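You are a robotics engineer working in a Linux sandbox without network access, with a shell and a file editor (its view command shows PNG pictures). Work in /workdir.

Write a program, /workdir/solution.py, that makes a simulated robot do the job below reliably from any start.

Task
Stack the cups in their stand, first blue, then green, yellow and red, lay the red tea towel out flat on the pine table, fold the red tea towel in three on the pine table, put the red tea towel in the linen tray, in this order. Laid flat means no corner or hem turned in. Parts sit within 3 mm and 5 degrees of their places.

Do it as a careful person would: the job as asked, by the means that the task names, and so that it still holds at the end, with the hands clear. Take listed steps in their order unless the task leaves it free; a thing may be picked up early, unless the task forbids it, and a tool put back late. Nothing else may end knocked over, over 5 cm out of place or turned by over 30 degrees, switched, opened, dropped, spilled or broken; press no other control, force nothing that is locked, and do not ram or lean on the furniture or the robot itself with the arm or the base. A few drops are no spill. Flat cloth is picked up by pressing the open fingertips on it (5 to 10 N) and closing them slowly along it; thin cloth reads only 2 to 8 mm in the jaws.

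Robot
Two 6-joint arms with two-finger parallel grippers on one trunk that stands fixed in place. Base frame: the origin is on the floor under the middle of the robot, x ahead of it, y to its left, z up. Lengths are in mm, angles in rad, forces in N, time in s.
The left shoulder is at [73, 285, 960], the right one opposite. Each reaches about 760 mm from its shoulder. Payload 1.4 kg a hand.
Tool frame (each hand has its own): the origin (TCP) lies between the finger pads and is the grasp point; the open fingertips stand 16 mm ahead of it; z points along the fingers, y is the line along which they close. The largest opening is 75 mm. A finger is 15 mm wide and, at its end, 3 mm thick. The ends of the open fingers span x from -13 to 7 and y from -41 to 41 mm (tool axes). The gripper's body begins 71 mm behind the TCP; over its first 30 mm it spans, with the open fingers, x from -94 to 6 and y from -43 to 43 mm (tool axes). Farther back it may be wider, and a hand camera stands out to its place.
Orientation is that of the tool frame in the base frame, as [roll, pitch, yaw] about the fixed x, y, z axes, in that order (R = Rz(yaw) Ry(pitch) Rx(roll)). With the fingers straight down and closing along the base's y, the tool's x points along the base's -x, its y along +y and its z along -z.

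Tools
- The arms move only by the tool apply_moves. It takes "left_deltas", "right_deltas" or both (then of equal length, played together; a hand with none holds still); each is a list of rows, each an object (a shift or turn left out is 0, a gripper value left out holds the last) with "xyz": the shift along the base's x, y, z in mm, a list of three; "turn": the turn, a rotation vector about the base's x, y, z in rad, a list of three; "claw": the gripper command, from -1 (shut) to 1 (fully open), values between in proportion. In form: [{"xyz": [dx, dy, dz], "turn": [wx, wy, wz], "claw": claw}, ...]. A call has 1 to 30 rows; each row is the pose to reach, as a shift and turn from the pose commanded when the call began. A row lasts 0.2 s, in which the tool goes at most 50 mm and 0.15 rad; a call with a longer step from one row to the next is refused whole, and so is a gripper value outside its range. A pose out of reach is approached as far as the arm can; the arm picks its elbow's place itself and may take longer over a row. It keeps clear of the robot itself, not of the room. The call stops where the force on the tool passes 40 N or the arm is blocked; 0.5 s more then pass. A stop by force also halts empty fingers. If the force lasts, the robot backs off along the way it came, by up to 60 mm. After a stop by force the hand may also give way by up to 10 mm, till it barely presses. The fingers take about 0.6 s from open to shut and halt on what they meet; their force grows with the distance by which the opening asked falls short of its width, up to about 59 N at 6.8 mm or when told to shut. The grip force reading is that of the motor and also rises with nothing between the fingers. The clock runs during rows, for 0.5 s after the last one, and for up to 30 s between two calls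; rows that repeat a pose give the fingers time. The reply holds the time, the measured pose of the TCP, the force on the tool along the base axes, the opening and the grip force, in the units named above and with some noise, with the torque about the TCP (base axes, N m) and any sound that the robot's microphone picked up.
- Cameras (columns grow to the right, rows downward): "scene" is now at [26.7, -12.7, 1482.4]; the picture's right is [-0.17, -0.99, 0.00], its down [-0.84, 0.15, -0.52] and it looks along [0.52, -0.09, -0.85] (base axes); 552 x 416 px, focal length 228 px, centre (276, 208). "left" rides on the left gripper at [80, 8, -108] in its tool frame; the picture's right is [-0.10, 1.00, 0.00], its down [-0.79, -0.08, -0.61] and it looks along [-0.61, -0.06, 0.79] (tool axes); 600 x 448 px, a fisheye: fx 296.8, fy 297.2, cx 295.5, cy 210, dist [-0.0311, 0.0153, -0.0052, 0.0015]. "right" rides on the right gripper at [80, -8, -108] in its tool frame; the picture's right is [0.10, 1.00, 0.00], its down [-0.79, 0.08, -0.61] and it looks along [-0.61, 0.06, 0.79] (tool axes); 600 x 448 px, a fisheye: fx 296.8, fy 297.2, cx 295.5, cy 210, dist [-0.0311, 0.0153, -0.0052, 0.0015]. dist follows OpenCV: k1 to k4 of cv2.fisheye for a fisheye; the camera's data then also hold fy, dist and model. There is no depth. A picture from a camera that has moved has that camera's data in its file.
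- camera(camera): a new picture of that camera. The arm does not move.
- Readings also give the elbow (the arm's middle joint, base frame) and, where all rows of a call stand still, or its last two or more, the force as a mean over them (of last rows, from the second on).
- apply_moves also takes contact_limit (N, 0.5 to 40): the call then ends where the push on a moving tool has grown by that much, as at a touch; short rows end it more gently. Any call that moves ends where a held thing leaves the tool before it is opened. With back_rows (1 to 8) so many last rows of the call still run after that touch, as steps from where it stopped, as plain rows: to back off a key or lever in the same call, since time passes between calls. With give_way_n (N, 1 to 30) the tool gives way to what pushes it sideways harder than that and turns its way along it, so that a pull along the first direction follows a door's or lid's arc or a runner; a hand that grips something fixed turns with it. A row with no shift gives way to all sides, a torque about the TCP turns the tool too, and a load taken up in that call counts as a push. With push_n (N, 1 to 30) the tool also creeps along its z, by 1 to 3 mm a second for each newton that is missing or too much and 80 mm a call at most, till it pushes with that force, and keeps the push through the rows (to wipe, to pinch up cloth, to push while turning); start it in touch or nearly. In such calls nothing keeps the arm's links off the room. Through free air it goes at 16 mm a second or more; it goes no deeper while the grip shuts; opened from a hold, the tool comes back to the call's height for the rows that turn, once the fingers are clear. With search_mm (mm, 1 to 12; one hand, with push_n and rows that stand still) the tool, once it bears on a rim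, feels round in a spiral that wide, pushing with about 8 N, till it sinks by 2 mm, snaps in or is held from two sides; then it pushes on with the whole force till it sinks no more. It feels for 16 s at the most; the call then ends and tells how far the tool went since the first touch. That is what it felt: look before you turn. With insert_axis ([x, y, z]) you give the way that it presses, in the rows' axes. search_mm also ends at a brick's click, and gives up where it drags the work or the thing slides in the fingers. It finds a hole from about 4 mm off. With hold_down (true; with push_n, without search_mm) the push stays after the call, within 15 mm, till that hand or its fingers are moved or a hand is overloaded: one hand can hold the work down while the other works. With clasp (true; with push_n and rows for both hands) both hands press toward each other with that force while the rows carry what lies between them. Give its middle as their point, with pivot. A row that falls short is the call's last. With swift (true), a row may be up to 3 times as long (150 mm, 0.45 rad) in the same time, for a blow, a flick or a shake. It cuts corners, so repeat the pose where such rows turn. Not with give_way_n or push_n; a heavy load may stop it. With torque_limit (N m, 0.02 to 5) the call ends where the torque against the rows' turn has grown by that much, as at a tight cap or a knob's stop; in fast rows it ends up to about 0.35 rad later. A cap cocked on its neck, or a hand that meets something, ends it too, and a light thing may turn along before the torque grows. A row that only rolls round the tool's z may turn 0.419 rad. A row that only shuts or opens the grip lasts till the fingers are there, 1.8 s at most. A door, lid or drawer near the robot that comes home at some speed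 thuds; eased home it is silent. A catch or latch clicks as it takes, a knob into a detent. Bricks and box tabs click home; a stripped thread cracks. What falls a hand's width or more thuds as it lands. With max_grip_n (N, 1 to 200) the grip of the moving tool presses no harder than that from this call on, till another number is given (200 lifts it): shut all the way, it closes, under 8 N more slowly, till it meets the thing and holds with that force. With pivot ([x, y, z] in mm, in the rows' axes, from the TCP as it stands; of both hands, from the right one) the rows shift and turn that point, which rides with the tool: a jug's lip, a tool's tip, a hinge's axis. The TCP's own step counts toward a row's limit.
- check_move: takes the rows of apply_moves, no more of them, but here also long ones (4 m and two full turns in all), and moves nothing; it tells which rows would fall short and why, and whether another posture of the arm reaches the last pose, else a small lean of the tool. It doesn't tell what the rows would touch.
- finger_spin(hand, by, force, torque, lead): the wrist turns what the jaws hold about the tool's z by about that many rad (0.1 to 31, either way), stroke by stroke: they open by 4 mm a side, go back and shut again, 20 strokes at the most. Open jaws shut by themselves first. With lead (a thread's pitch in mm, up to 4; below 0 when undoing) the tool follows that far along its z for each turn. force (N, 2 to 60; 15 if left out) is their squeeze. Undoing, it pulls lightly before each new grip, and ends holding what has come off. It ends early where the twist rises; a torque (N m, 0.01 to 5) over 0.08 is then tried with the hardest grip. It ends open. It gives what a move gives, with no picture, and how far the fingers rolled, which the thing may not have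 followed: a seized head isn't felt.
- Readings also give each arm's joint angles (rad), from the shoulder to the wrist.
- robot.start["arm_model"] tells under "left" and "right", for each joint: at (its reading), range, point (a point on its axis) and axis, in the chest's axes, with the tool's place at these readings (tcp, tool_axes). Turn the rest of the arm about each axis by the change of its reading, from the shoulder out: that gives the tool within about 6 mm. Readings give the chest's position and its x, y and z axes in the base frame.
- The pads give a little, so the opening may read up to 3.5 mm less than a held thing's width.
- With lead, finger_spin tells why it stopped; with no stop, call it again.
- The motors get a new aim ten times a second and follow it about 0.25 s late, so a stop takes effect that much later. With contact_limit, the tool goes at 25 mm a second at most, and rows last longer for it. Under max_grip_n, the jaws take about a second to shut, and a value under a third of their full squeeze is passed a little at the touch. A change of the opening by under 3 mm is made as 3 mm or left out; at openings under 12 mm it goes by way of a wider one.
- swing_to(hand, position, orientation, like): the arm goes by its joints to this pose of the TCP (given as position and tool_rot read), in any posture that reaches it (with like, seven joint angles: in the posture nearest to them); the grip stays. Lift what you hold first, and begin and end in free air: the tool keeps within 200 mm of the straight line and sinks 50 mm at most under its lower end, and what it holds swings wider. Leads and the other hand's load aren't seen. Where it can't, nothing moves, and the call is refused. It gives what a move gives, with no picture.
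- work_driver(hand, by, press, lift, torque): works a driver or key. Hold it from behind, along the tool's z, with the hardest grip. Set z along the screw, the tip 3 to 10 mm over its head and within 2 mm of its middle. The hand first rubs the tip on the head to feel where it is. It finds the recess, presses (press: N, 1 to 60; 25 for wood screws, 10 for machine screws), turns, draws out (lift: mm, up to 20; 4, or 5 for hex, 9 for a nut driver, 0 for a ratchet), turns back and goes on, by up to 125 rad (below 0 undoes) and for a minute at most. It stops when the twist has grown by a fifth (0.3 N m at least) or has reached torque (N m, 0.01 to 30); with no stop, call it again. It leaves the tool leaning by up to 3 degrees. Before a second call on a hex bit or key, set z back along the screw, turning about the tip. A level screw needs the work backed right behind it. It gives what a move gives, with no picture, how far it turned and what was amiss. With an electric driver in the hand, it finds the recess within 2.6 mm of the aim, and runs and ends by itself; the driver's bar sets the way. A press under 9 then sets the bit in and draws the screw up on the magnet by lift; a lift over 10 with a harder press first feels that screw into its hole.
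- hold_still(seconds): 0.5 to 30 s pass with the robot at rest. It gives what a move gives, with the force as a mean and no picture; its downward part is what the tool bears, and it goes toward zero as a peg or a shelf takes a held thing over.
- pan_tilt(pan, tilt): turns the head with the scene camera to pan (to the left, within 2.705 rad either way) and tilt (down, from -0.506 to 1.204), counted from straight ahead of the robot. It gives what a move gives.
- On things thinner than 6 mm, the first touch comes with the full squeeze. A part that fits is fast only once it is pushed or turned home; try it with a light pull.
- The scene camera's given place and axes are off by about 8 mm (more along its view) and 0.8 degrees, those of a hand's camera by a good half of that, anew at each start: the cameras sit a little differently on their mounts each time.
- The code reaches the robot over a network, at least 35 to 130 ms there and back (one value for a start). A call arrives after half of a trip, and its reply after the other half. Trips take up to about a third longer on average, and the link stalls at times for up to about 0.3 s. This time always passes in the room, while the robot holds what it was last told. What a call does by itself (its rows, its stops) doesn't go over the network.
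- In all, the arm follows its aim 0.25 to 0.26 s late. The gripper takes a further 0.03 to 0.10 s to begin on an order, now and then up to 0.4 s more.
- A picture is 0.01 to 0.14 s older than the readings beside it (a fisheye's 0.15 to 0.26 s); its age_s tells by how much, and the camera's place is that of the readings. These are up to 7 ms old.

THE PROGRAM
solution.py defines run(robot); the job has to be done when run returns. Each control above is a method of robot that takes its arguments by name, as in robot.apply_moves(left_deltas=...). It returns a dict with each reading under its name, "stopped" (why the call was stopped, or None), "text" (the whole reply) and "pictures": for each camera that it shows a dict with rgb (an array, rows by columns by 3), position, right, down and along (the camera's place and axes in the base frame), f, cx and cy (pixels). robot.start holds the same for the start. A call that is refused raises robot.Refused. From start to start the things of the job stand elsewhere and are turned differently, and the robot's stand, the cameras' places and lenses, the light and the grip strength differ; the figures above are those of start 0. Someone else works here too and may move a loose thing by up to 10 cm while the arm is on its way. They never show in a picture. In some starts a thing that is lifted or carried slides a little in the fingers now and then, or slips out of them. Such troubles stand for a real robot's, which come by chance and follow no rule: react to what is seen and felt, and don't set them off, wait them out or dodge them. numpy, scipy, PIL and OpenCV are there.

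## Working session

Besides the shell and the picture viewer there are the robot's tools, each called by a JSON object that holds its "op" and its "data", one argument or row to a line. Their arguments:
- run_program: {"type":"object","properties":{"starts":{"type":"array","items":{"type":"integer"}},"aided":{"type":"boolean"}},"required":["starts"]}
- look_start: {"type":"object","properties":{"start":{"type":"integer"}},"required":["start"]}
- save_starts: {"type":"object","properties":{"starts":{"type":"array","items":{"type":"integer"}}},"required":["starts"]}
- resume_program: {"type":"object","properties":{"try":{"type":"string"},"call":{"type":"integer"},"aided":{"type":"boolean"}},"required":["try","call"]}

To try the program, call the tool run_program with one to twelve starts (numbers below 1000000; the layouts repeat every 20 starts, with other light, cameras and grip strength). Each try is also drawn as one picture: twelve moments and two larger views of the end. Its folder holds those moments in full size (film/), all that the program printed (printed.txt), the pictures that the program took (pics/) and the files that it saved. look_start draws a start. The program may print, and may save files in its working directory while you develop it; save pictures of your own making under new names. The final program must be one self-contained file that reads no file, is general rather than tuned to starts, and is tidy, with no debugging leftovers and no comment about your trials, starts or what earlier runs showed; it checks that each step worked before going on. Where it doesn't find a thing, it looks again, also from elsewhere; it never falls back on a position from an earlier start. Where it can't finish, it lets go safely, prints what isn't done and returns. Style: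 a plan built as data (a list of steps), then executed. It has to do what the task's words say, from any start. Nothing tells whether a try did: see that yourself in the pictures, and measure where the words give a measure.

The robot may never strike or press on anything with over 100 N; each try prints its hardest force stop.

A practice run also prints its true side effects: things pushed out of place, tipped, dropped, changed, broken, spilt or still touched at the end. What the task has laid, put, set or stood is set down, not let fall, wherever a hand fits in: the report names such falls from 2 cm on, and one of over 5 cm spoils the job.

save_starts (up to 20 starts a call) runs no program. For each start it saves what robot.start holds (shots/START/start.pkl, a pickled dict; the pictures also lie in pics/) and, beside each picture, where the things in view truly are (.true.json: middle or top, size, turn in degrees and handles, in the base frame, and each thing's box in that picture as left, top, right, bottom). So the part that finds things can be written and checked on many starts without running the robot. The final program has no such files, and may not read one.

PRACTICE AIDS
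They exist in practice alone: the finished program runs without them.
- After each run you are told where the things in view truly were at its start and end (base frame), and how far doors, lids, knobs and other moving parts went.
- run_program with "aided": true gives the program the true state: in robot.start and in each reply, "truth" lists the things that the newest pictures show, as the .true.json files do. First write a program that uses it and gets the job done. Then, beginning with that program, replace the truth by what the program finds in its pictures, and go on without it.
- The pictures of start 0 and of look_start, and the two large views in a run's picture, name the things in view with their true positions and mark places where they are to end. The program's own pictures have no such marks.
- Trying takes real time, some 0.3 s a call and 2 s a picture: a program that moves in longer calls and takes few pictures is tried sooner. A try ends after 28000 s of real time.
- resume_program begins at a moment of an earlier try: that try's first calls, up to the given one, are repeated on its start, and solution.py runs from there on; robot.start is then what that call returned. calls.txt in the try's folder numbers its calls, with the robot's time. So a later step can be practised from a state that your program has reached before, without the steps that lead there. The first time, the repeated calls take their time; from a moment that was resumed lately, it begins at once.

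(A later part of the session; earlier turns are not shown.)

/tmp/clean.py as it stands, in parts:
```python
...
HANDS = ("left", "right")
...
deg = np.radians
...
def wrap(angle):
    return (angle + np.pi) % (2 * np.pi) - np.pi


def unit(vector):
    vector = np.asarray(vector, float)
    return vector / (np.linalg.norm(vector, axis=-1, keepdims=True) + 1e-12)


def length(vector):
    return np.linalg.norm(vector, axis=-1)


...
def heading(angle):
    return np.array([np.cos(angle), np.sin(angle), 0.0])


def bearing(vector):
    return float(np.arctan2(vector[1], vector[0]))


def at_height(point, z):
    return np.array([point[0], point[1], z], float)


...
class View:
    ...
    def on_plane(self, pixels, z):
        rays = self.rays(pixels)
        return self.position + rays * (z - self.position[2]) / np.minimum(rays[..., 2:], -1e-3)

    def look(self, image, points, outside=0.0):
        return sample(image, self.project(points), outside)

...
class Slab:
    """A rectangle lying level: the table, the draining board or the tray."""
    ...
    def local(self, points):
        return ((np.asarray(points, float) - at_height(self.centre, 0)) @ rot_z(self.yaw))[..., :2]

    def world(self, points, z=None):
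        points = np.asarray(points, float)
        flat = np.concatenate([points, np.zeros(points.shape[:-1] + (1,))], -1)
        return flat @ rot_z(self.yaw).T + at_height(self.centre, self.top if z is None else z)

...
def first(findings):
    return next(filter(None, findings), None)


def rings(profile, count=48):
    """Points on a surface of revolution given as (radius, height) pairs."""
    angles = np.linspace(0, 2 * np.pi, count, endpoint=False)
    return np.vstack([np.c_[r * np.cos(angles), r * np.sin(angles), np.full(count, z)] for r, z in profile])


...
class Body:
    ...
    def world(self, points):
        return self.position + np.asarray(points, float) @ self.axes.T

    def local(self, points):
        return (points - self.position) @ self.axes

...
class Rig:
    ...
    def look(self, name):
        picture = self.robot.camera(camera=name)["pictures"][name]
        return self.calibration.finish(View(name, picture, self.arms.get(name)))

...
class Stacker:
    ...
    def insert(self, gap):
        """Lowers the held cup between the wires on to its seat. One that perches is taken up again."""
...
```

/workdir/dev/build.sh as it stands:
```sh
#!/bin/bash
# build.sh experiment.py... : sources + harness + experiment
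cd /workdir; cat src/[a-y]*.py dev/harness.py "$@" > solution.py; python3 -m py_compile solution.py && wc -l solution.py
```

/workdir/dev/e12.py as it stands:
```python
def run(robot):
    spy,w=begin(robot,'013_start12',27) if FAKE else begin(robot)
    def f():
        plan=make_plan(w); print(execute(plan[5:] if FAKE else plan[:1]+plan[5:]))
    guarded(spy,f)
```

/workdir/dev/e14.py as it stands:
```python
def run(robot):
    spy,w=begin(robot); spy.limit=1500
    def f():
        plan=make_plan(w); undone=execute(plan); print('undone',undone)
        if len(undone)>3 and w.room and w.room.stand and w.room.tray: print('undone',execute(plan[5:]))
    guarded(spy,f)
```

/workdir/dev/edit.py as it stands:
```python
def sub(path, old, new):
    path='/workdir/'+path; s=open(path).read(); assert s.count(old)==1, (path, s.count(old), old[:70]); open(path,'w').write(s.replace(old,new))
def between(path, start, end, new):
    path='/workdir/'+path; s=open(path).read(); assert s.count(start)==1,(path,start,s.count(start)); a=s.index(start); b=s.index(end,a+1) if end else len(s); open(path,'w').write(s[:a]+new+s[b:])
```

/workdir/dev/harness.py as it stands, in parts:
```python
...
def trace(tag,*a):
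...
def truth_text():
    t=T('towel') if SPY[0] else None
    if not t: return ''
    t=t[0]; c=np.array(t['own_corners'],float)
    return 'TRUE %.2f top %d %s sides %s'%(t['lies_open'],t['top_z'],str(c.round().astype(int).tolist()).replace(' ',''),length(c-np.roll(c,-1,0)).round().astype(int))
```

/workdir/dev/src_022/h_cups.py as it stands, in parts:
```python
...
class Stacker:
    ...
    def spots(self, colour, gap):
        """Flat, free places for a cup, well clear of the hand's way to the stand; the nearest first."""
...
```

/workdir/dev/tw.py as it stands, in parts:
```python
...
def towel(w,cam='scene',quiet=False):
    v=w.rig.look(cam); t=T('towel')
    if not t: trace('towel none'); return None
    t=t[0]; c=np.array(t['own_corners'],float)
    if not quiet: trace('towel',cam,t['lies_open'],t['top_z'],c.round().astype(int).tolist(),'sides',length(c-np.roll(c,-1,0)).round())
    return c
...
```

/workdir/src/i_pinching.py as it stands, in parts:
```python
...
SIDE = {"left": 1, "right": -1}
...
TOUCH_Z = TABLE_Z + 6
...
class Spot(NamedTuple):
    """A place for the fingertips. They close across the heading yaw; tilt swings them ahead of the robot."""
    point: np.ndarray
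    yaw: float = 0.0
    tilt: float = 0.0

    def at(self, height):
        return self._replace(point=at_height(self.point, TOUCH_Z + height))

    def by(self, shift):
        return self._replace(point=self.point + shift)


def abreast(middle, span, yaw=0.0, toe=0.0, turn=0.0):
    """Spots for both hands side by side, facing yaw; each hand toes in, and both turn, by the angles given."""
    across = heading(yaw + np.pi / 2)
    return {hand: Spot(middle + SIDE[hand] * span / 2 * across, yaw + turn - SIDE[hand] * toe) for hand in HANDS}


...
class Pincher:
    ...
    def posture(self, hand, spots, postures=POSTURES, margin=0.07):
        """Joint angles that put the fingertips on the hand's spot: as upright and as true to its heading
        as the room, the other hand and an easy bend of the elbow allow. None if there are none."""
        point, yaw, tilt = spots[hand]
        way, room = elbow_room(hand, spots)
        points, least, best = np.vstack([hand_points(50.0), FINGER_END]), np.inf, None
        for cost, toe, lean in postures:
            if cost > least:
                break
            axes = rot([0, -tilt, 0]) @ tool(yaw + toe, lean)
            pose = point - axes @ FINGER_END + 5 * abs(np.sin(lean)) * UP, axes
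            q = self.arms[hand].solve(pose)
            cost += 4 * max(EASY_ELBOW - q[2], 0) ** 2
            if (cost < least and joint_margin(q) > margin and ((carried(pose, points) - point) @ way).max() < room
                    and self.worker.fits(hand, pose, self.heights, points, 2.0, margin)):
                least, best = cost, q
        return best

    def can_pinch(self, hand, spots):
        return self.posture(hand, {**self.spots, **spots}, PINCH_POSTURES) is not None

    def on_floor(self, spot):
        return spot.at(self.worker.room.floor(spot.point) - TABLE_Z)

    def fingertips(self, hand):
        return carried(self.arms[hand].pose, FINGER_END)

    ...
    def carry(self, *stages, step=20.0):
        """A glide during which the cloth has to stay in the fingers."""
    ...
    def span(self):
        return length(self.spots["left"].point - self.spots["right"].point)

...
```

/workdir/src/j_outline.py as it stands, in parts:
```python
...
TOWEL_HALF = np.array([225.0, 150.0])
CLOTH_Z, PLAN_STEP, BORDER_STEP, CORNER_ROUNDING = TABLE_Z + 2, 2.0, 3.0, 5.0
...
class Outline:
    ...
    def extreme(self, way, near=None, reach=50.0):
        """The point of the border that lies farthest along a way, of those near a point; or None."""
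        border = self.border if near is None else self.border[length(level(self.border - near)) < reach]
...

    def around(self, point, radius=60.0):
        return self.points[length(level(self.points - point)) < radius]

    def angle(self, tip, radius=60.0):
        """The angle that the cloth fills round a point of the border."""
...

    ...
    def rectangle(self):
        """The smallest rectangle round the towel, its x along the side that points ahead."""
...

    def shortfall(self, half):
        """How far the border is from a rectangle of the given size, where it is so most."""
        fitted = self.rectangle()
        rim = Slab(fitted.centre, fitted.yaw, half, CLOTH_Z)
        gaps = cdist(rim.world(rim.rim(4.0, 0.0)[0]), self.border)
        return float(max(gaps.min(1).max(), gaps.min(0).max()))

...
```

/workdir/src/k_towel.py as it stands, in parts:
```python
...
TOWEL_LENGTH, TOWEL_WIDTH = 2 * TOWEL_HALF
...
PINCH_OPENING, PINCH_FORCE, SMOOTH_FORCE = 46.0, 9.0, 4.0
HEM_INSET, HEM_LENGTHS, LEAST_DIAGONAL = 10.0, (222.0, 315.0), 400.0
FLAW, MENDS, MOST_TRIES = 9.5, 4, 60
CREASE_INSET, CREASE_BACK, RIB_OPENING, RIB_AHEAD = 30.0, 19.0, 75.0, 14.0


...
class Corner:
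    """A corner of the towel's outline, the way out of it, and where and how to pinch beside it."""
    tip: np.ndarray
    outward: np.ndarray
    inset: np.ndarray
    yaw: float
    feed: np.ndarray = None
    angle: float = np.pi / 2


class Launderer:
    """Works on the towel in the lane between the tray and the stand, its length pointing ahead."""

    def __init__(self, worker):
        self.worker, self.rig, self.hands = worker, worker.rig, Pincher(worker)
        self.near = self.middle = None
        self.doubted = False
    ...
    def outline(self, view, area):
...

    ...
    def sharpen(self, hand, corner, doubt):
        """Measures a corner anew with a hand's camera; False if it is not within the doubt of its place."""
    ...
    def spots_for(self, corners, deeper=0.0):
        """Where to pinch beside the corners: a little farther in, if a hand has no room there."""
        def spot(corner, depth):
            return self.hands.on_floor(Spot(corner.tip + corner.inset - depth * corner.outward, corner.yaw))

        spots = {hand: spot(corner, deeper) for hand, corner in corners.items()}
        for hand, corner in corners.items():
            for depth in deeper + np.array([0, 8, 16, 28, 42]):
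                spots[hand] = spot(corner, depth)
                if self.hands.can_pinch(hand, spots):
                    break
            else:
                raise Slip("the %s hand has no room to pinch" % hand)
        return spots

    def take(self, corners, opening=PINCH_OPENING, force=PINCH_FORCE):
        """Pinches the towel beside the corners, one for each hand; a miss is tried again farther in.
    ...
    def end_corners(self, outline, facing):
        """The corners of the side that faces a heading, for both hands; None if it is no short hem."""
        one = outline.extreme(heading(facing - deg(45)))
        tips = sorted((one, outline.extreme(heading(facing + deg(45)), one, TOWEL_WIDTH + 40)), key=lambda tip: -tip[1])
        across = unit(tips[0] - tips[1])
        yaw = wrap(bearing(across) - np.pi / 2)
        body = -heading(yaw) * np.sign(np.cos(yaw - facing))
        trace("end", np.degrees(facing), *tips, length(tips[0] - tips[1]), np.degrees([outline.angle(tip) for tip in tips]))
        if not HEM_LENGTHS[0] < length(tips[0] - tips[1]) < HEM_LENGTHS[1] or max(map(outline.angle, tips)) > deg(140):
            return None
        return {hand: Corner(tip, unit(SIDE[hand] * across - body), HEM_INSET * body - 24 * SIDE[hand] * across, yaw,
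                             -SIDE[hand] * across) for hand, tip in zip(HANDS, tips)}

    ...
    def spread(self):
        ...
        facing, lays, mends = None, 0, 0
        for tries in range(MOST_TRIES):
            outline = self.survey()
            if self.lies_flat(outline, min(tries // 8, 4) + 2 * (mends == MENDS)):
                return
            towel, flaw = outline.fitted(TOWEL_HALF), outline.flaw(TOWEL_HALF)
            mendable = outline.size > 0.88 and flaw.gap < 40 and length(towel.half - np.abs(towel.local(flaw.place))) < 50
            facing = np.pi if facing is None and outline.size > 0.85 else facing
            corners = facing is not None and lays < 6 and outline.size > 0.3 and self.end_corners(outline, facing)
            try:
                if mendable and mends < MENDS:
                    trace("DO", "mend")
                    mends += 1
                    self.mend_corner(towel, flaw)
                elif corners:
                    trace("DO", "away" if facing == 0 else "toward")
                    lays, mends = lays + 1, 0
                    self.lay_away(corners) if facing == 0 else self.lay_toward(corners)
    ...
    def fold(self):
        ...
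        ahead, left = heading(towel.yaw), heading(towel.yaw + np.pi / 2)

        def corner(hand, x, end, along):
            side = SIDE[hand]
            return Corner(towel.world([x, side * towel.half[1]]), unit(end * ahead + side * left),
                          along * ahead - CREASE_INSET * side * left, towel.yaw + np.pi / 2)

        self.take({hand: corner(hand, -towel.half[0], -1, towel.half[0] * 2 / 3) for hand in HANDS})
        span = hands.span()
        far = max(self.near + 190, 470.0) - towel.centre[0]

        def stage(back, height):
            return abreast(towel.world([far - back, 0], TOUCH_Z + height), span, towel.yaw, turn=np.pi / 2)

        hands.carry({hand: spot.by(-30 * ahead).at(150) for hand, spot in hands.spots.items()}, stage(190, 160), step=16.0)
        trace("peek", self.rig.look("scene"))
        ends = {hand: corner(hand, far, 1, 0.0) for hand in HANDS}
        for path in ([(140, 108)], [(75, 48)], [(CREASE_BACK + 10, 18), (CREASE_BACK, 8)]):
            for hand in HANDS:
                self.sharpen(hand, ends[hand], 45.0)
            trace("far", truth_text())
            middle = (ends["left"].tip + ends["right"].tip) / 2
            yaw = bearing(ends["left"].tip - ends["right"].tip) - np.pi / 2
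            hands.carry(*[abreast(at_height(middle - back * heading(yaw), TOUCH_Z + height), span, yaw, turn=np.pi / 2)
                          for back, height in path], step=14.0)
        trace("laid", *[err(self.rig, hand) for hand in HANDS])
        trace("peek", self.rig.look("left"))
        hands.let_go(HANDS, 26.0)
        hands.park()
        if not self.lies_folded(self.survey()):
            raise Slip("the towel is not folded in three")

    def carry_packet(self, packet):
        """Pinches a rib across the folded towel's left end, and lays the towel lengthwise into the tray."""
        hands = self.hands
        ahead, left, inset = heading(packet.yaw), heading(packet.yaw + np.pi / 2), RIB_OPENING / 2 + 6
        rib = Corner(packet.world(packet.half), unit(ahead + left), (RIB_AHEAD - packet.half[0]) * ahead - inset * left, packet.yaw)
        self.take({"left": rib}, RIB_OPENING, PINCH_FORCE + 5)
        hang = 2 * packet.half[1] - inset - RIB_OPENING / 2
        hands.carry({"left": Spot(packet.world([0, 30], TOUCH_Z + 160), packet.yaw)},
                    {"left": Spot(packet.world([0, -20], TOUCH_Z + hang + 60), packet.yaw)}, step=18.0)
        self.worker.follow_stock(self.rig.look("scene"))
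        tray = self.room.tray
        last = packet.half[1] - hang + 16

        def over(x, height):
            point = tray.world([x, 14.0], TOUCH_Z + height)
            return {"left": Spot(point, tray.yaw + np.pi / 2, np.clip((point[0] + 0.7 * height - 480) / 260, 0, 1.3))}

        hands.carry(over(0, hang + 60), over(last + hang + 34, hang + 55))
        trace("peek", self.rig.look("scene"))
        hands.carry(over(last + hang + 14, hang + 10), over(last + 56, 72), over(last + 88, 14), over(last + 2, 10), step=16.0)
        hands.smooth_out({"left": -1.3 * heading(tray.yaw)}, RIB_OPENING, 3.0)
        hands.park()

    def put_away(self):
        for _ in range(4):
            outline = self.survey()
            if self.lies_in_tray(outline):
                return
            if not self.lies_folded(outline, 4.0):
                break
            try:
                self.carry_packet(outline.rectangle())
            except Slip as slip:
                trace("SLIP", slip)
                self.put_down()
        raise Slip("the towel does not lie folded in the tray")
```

View /workdir/view/m.png

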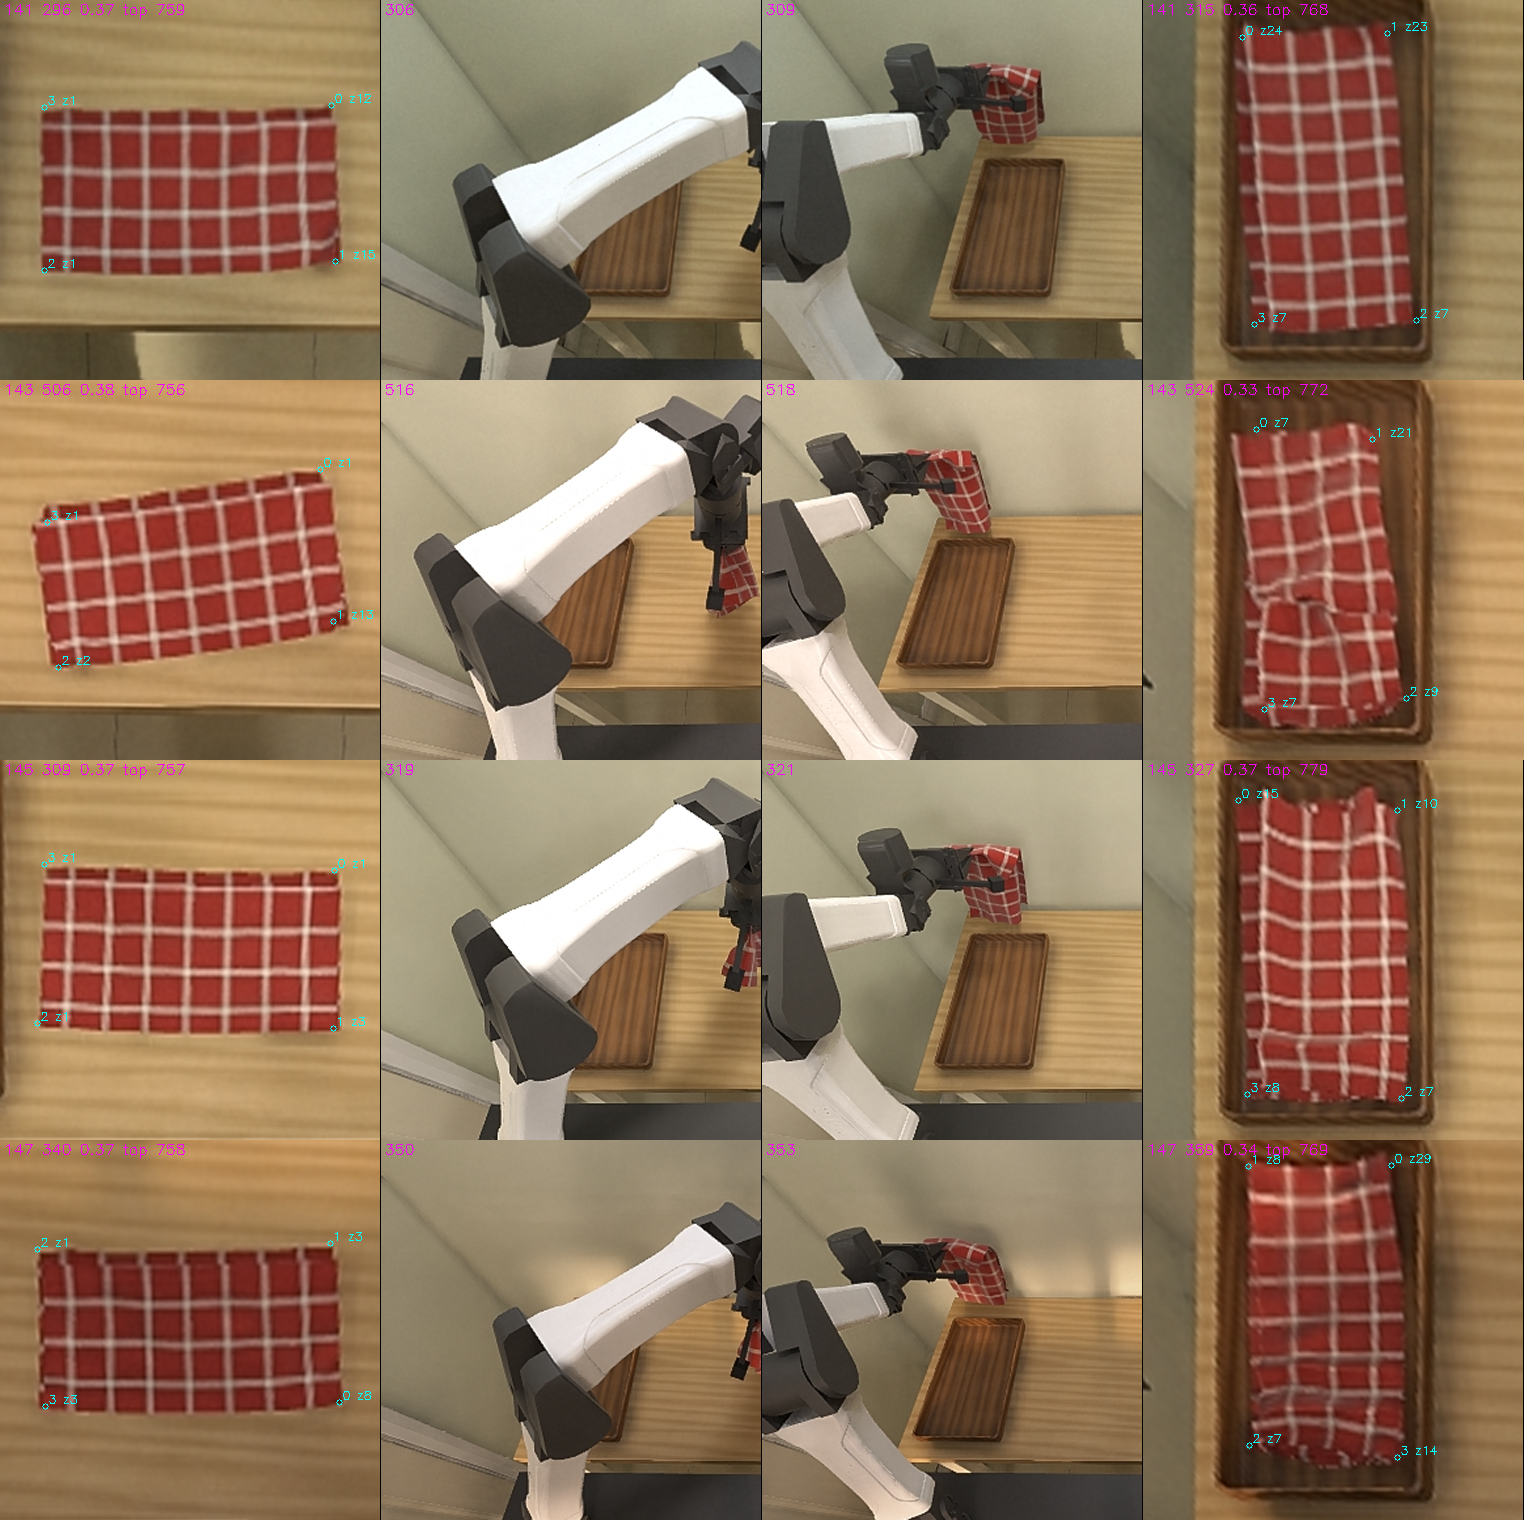

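```bash
cd /workdir; python3 - <<'E'
import sys; sys.path.insert(0,'dev')
from edit import *
sub('src/i_pinching.py','''    """A place for the fingertips. They close across the heading yaw; tilt swings them ahead of the robot."""
    point: np.ndarray
    yaw: float = 0.0
    tilt: float = 0.0
''','''    """A place for the fingertips. They close across the heading yaw, give or take the play;
    tilt swings them ahead of the robot."""
    point: np.ndarray
    yaw: float = 0.0
    tilt: float = 0.0
    play: float = np.pi
''')
sub('src/i_pinching.py','        point, yaw, tilt = spots[hand]\n','        point, yaw, tilt, play = spots[hand]\n')
sub('src/i_pinching.py','''        for cost, toe, lean in postures:
            if cost > least:''','''        for cost, toe, lean in (posture for posture in postures if abs(posture[1]) < play):
            if cost > least:''')
sub('src/j_outline.py','''    def around(self, point''','''    def peaks(self, way):
        """The points of the border that stand out along a way, the farthest first."""
        depth = self.border @ way
        tops = np.flatnonzero(depth == ndimage.maximum_filter1d(depth, 21, mode="wrap"))
        return self.border[tops[np.argsort(-depth[tops])]]

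    def around(self, point''')
sub('src/j_outline.py','''    def shortfall(self, half):
        """How far the border is from a rectangle of the given size, where it is so most."""
        fitted = self.rectangle()
''','''    def packet(self):
        """That rectangle with its y along the long side, to the left or toward the robot."""
        fitted = self.rectangle()
        return fitted if fitted.half[1] > fitted.half[0] else Slab(fitted.centre, fitted.yaw + np.pi / 2, fitted.half[::-1], CLOTH_Z)

    def shortfall(self, half):
        """How far the border is from a packet of the given size, where it is so most."""
        fitted = self.packet()
''')
sub('src/k_towel.py','''    """A corner of the towel's outline, the way out of it, and where and how to pinch beside it."""
    tip: np.ndarray
    outward: np.ndarray
    inset: np.ndarray
    yaw: float
    feed: np.ndarray = None
    angle: float = np.pi / 2
''','''    """A corner of the towel's outline, the way out of it, and where and how to pinch beside it.
    A pinch that makes a crease keeps to its heading, and can only move inward, along or across it."""
    tip: np.ndarray
    outward: np.ndarray
    inset: np.ndarray
    yaw: float
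    feed: np.ndarray = None
    inward: np.ndarray = None
    angle: float = np.pi / 2

    def spot(self, depth):
        if self.inward is None:
            return Spot(self.tip + self.inset - depth * self.outward, self.yaw)
        return Spot(self.tip + self.inset + depth * self.inward, self.yaw, play=deg(13))
''')
between('src/k_towel.py','        def spot(corner, depth):','                if self.hands.can_pinch(hand, spots):','''        spots = {hand: self.hands.on_floor(corner.spot(deeper)) for hand, corner in corners.items()}
        for hand, corner in corners.items():
            for depth in deeper + np.array([0, 8, 16, 28, 42]):
                spots[hand] = self.hands.on_floor(corner.spot(depth))
''')
between('src/k_towel.py','        one = outline.extreme(heading(facing - deg(45)))','        return {hand: Corner(tip, unit(SIDE','''        one, way = outline.extreme(heading(facing - deg(45))), heading(facing + deg(45))
        others = [peak for peak in outline.peaks(way)
                  if HEM_LENGTHS[0] < length(peak - one) < HEM_LENGTHS[1] and outline.angle(peak) < BLUNTEST]
        trace("end", np.degrees(facing), one, *(others or [one])[:1], length((others or [one])[0] - one), np.degrees([outline.angle(tip) for tip in [one] + others[:1]]))
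        if not others or outline.angle(one) > BLUNTEST:
            return None
        tips = sorted((one, outline.extreme(way, others[0], 20.0)), key=lambda tip: -tip[1])
        across = unit(tips[0] - tips[1])
        yaw = wrap(bearing(across) - np.pi / 2)
        body = -heading(yaw) * np.sign(np.cos(yaw - facing))
''')
sub('src/k_towel.py','HEM_INSET, HEM_LENGTHS, LEAST_DIAGONAL = 10.0, (222.0, 315.0), 400.0','HEM_INSET, HEM_LENGTHS, BLUNTEST, LEAST_DIAGONAL = 10.0, (180.0, 315.0), deg(158), 400.0')
sub('src/k_towel.py','''            corners = facing is not None and lays < 6 and outline.size > 0.3 and self.end_corners(outline, facing)
''','''            hopeful = facing is not None and lays < 6 and outline.size > (0.76 if facing == np.pi else 0.3)
            corners = hopeful and self.end_corners(outline, facing)
''')
sub('src/k_towel.py','''along * ahead - CREASE_INSET * side * left, towel.yaw + np.pi / 2)''','''along * ahead - CREASE_INSET * side * left, towel.yaw + np.pi / 2, inward=-side * left)''')
sub('src/k_towel.py','''        span = hands.span()
        far = max''','''        span, aside = hands.span(), np.mean([towel.local(spot.point)[1] for spot in hands.spots.values()])
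        far = max''')
sub('src/k_towel.py','''        def stage(back, height):
            return abreast(towel.world([far - back, 0], TOUCH_Z + height), span, towel.yaw, turn=np.pi / 2)

        hands.carry({hand: spot.by(-30 * ahead).at(150) for hand, spot in hands.spots.items()}, stage(190, 160), step=16.0)
''','''        def stage(hem, yaw, back, height):
            return abreast(at_height(hem - back * heading(yaw) + aside * left, TOUCH_Z + height), span, yaw, turn=np.pi / 2)

        hands.carry({hand: Spot(spot.point - 30 * ahead, spot.yaw).at(150) for hand, spot in hands.spots.items()},
                    stage(towel.world([far, 0]), towel.yaw, 190, 160), step=16.0)
''')
between('src/k_towel.py','        for path in ([(140, 108)]','        trace("laid"','''        for path in CREASE_PATH:
            for hand in HANDS:
                self.sharpen(hand, ends[hand], 55.0)
            trace("far", truth_text())
            hem, yaw = (ends["left"].tip + ends["right"].tip) / 2, bearing(ends["left"].tip - ends["right"].tip) - np.pi / 2
            hands.carry(*[stage(hem, yaw, back, height) for back, height in path], step=14.0)
''')
sub('src/k_towel.py','CREASE_INSET, CREASE_BACK, RIB_OPENING, RIB_AHEAD = 30.0, 19.0, 75.0, 14.0\n','''CREASE_INSET, RIB_OPENING, RIB_AHEAD = 30.0, 75.0, 14.0
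CREASE_PATH = [(150, 140)], [(102, 94), (68, 62)], [(29, 20), (19, 8)]
''')
sub('src/k_towel.py','''        rib = Corner(packet.world(packet.half), unit(ahead + left), (RIB_AHEAD - packet.half[0]) * ahead - inset * left, packet.yaw)
        self.take({"left": rib}, RIB_OPENING, PINCH_FORCE + 5)
        hang = 2 * packet.half[1] - inset - RIB_OPENING / 2
''','''        rib = Corner(packet.world(packet.half), unit(ahead + left), (RIB_AHEAD - packet.half[0]) * ahead - inset * left,
                     packet.yaw, inward=-left)
        self.take({"left": rib}, RIB_OPENING, PINCH_FORCE + 5)
        hang = TOWEL_WIDTH - (rib.tip - hands.spots["left"].point) @ left - RIB_OPENING / 2
''')
sub('src/k_towel.py','last = packet.half[1] - hang + 16','last = TOWEL_HALF[1] - hang + 12')
sub('src/k_towel.py','tray.world([x, 14.0]','tray.world([x, 9.0]')
sub('src/k_towel.py','self.carry_packet(outline.rectangle())','self.carry_packet(outline.packet())')
sub('src/k_towel.py',"Pinches a rib across the folded towel's left end, and","Pinches a rib across one end of the folded towel, and")
E
grep -n "def on_plane" -B2 -A6 src/*.py; grep -n CUP_WALL src/*.py; sed -n '/def fold/,$p' src/k_towel.py; cat dev/e15.py; cat dev/fake2.py | head -60
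```

```text
src/b_view.py-78-        return self.own_rays(pixels) @ self.axes.T
src/b_view.py-79-
src/b_view.py:80:    def on_plane(self, pixels, z):
src/b_view.py-81-        rays = self.rays(pixels)
src/b_view.py-82-        return self.position + rays * (z - self.position[2]) / np.minimum(rays[..., 2:], -1e-3)
src/b_view.py-83-
src/b_view.py-84-    def look(self, image, points, outside=0.0):
src/b_view.py-85-        return sample(image, self.project(points), outside)
src/b_view.py-86-
src/d_things.py:27:CUP_WALL = rings(((26.6, 7.5), (26.6, 45), (25.7, 46)))
    def fold(self):
        """Pinches a crease across the towel a third of the way along, draws the towel back within
        easy reach, and lays the crease on the far hem, which leaves three layers."""
        hands, outline = self.hands, self.survey()
        if not self.lies_flat(outline, 8.0):
            raise Slip("the towel does not lie flat")
        towel = outline.rectangle()
        ahead, left = heading(towel.yaw), heading(towel.yaw + np.pi / 2)

        def corner(hand, x, end, along):
            side = SIDE[hand]
            return Corner(towel.world([x, side * towel.half[1]]), unit(end * ahead + side * left),
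                          along * ahead - CREASE_INSET * side * left, towel.yaw + np.pi / 2, inward=-side * left)

        self.take({hand: corner(hand, -towel.half[0], -1, towel.half[0] * 2 / 3) for hand in HANDS})
        span, aside = hands.span(), np.mean([towel.local(spot.point)[1] for spot in hands.spots.values()])
        far = max(self.near + 190, 470.0) - towel.centre[0]

        def stage(hem, yaw, back, height):
            return abreast(at_height(hem - back * heading(yaw) + aside * left, TOUCH_Z + height), span, yaw, turn=np.pi / 2)

        hands.carry({hand: Spot(spot.point - 30 * ahead, spot.yaw).at(150) for hand, spot in hands.spots.items()},
                    stage(towel.world([far, 0]), towel.yaw, 190, 160), step=16.0)
        trace("peek", self.rig.look("scene"))
        ends = {hand: corner(hand, far, 1, 0.0) for hand in HANDS}
        for path in CREASE_PATH:
            for hand in HANDS:
                self.sharpen(hand, ends[hand], 55.0)
            trace("far", truth_text())
            hem, yaw = (ends["left"].tip + ends["right"].tip) / 2, bearing(ends["left"].tip - ends["right"].tip) - np.pi / 2
            hands.carry(*[stage(hem, yaw, back, height) for back, height in path], step=14.0)
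        trace("laid", *[err(self.rig, hand) for hand in HANDS])
        trace("peek", self.rig.look("left"))
        hands.let_go(HANDS, 26.0)
        hands.park()
        if not self.lies_folded(self.survey()):
            raise Slip("the towel is not folded in three")

    def carry_packet(self, packet):
        """Pinches a rib across one end of the folded towel, and lays the towel lengthwise into the tray."""
        hands = self.hands
        ahead, left, inset = heading(packet.yaw), heading(packet.yaw + np.pi / 2), RIB_OPENING / 2 + 6
        rib = Corner(packet.world(packet.half), unit(ahead + left), (RIB_AHEAD - packet.half[0]) * ahead - inset * left,
                     packet.yaw, inward=-left)
        self.take({"left": rib}, RIB_OPENING, PINCH_FORCE + 5)
        hang = TOWEL_WIDTH - (rib.tip - hands.spots["left"].point) @ left - RIB_OPENING / 2
        hands.carry({"left": Spot(packet.world([0, 30], TOUCH_Z + 160), packet.yaw)},
                    {"left": Spot(packet.world([0, -20], TOUCH_Z + hang + 60), packet.yaw)}, step=18.0)
        self.worker.follow_stock(self.rig.look("scene"))
        tray = self.room.tray
        last = TOWEL_HALF[1] - hang + 12

        def over(x, height):
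            point = tray.world([x, 9.0], TOUCH_Z + height)
            return {"left": Spot(point, tray.yaw + np.pi / 2, np.clip((point[0] + 0.7 * height - 480) / 260, 0, 1.3))}

        hands.carry(over(0, hang + 60), over(last + hang + 34, hang + 55))
        trace("peek", self.rig.look("scene"))
        hands.carry(over(last + hang + 14, hang + 10), over(last + 56, 72), over(last + 88, 14), over(last + 2, 10), step=16.0)
        hands.smooth_out({"left": -1.3 * heading(tray.yaw)}, RIB_OPENING, 3.0)
        hands.park()

    def put_away(self):
        for _ in range(4):
            outline = self.survey()
            if self.lies_in_tray(outline):
                return
            if not self.lies_folded(outline, 4.0):
                break
            try:
                self.carry_packet(outline.packet())
            except Slip as slip:
                trace("SLIP", slip)
                self.put_down()
        raise Slip("the towel does not lie folded in the tray")
CASES={139:('032_start139',119,'yellow',2),131:('032_start131',112,'yellow',1),138:('032_start138',62,'blue',1),103:('031_start103',133,'green',2)}
def run(robot):
    run_,call,colour,gap=CASES[START]
    spy,w=begin(robot,run_,call)
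    def f():
        s=Stacker(w,None); cup=upright(w.room.cups[colour]); arm=s.arm
        grip=(cup.local(arm.pose[0])*[1,0,1],HANDLE_GRIP[1]); s.held=colour,grip,HANDLE_WIDTHS
        if GRIPN: w.rig.call([{'right':(arm.aim,-1.0)}]*2,{'max_grip_n':GRIPN})
        print('opening',arm.opening,'cup',cup.position.round(),np.degrees(cup.yaw).round())
        w.rig.move('right',shifted(arm.pose,30*UP),step=10.0)
        try:
            w.travel('right',pose_on(w.room.seat(gap,HOVER+10),grip),without={colour},load=load_of(grip))
            v=w.rig.look('right'); held=s.see_held(v); print('held',held.match,grip_of(held,v.tool)[0],np.degrees(turn_of(grip_of(held,v.tool)[1]@grip[1].T)))
            return
        except Slip as e: print(e,arm.pose[0].round())
        w.rig.robot.hold_still(seconds=2); w.park(); w.rig.look('scene')
        print([(t['centre'],t['tilt']) for t in T('stacking')])
    guarded(spy,f)
# fake2.py dx dy [standX standY (from the table's centre)] : towel chain on perfect arms with made-up outlines
import sys; sys.path.insert(0,'/workdir/dev')
from fake import *
import cv2,time
dx,dy=float(sys.argv[1]),float(sys.argv[2])
def poly(pts,area):
    o=S.Outline.__new__(S.Outline); o.grid=area.grid(2.0); m=np.zeros(o.grid.shape[:2],np.uint8)
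    idx=(area.local(np.c_[pts,np.zeros(len(pts))])+area.half)/2; cv2.fillPoly(m,[np.round(idx[:,::-1]).astype(np.int32)],1)
    o.mask=m>0; o.size=m.sum()*4/135000; o.points=o.grid[o.mask]; o.border=o.trace_border(); return o
R=lambda a,b,c,d:[(a,c),(b,c),(b,d),(a,d)]
def seq(L):
    n=L.near; f=max(190,470-n); c=min(205,425-n)
    return [R(150,290,-60,100),[(160,30),(260,70),(380,-40),(260,-60)],[(80,-100),(200,-30),(300,150),(200,120)],[(c,-125),(c+178,116),(c+107,312),(c-165,325)],R(20,590-n,-150,150),[(15,-146),(457,-146),(457,110),(420,146),(15,146)],[(15,-110),(50,-146),(457,-146),(457,146),(15,146)],R(12,462,-150,150),R(12,462,-150,150),R(f-150,f,-150,150),R(f-150,f,-150,150),R(62,362,290-L.middle+L.room.table.centre[1],440-L.middle+L.room.table.centre[1])]
cur=[None,0]
def outline(L,view,area):
    cur[0]=np.array(seq(L)[cur[1]],float)+[L.near,L.middle]; cur[1]+=1
    return poly(cur[0],area)
S.Launderer.outline=outline; S.Launderer.sharpen=lambda L,h,c,d:setattr(c,"angle",2.3) or True; S.Worker.follow_stock=lambda *a:None
_st=S.Pincher.stretch
S.Pincher.stretch=lambda s,most:_st(s,470 if most>400 else 205)
old=S.Launderer.__init__
def init(L,w):
    old(L,w); r=w.room; d=np.array([dx,dy]); r.table.centre+=d; r.tray.centre+=d; r.board.centre+=d; r.stand.position[:2]+=d
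    if len(sys.argv)>3: r.stand.position[:2]=r.table.centre+[float(sys.argv[3]),float(sys.argv[4])]
    r.cups={c:S.Cup(r.stand.position+[0,0,6+39*k],S.rot_z(np.pi+0.3)) for k,c in enumerate(S.CUP_CHROMA)}
S.Launderer.__init__=init
t=time.time(); S.run(Fake('013_start12',27,lambda s:[[0,0,0]]*4)); print('cpu',time.time()-t)
print(''.join(l[:130].rstrip()+'\n' for l in open('trace.txt') if any(k in l for k in ("TROUBLE","DONE","Error",'SLIP','FAIL','PINCH','DO ','wiped'))),open('trace.txt').read().splitlines()[-1][:20])
```

```bash
cd /workdir; python3 - <<'E'
import sys; sys.path.insert(0,'dev')
from edit import *
between('src/b_view.py','    def on_plane(self','    def look(self','')
sub('src/d_things.py','CUP_WALL = rings(((26.6, 7.5), (26.6, 45), (25.7, 46)))\n','')
E
grep -ln "on_plane\|CUP_WALL" dev/*.py | tr '\n' ' '; python3 dev/strip.py /tmp/clean.py; dev/build.sh dev/e12.py; (cd /tmp && timeout 550 python3 /workdir/dev/fake2.py 0 0 2>&1 | tail -50)
```

```text
dev/bv.py dev/heapview.py dev/outl.py dev/plan.py dev/spots.py dev/sv3.py dev/sv4.py dev/sv5.py dev/sv6.py long 1900 139
2776 lines
2914 solution.py
[]
cpu 17.79010009765625
28 0s DO crown
37 14s PINCH left 50.0 3.0 False roll -12 lean 4 elbow 1.05 2.0
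52 45s PINCH right 46.0 9.0 False roll 48 lean 6 elbow 1.11 2.0
64 70s PINCH left 46.0 9.0 False roll -98 lean 1 elbow 1.40 2.0
76 96s DO toward
85 109s PINCH left 46.0 9.0 True roll 7 lean 21 elbow 1.06 2.0
85 109s PINCH right 46.0 9.0 True roll 61 lean 1 elbow 1.29 2.0
94 131s DO away
103 145s PINCH left 46.0 9.0 True roll -26 lean 24 elbow 1.04 2.0
103 145s PINCH right 46.0 9.0 True roll 20 lean 28 elbow 1.06 2.0
116 173s DO mend
124 187s wiped [-39.1 -39.   -0. ] pos [558.2  72.  732. ] err [-20.2   9.  -20.7] rot [ 1.9  4.4 -0.2] F [1.3 1.  1.2] open 14.0
133 200s wiped [38.3 38.3  0. ] pos [630.3 142.9 725.3] err [-22.7   5.4 -27.5] rot [ 1.2  5.4 -0.3] F [1.3 1.  1.2] open 14.0
136 207s DO mend
144 219s wiped [39. 39. -0.] pos [312.6 -63.3 745.9] err [-0.2 -1.3 -5.6] rot [-0.5  0.1 -0. ] F [ 1.4 -1.2  1.4] open 14.0
153 232s wiped [-38.3 -38.3   0. ] pos [ 239.8 -137.1  749.5] err [ 1.4 -0.7 -2. ] rot [-0.1 -0.6  0.2] F [ 1.4 -1.2  1.4] open 14
156 238s DONE lay the towel out flat
167 255s PINCH left 46.0 9.0 False roll -111 lean 3 elbow 2.03 2.0
167 255s PINCH right 46.0 9.0 False roll -56 lean 3 elbow 1.78 2.0
178 275s DONE fold the towel in three
188 288s PINCH left 75.0 14.0 False roll -32 lean 1 elbow 1.48 2.0
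202 317s DONE put the towel in the tray
 202 317s END MB 142 
```

```bash
cd /workdir; dev/build.sh dev/e14.py; cp -r src src_bak_042
```

```text
2915 solution.py
```

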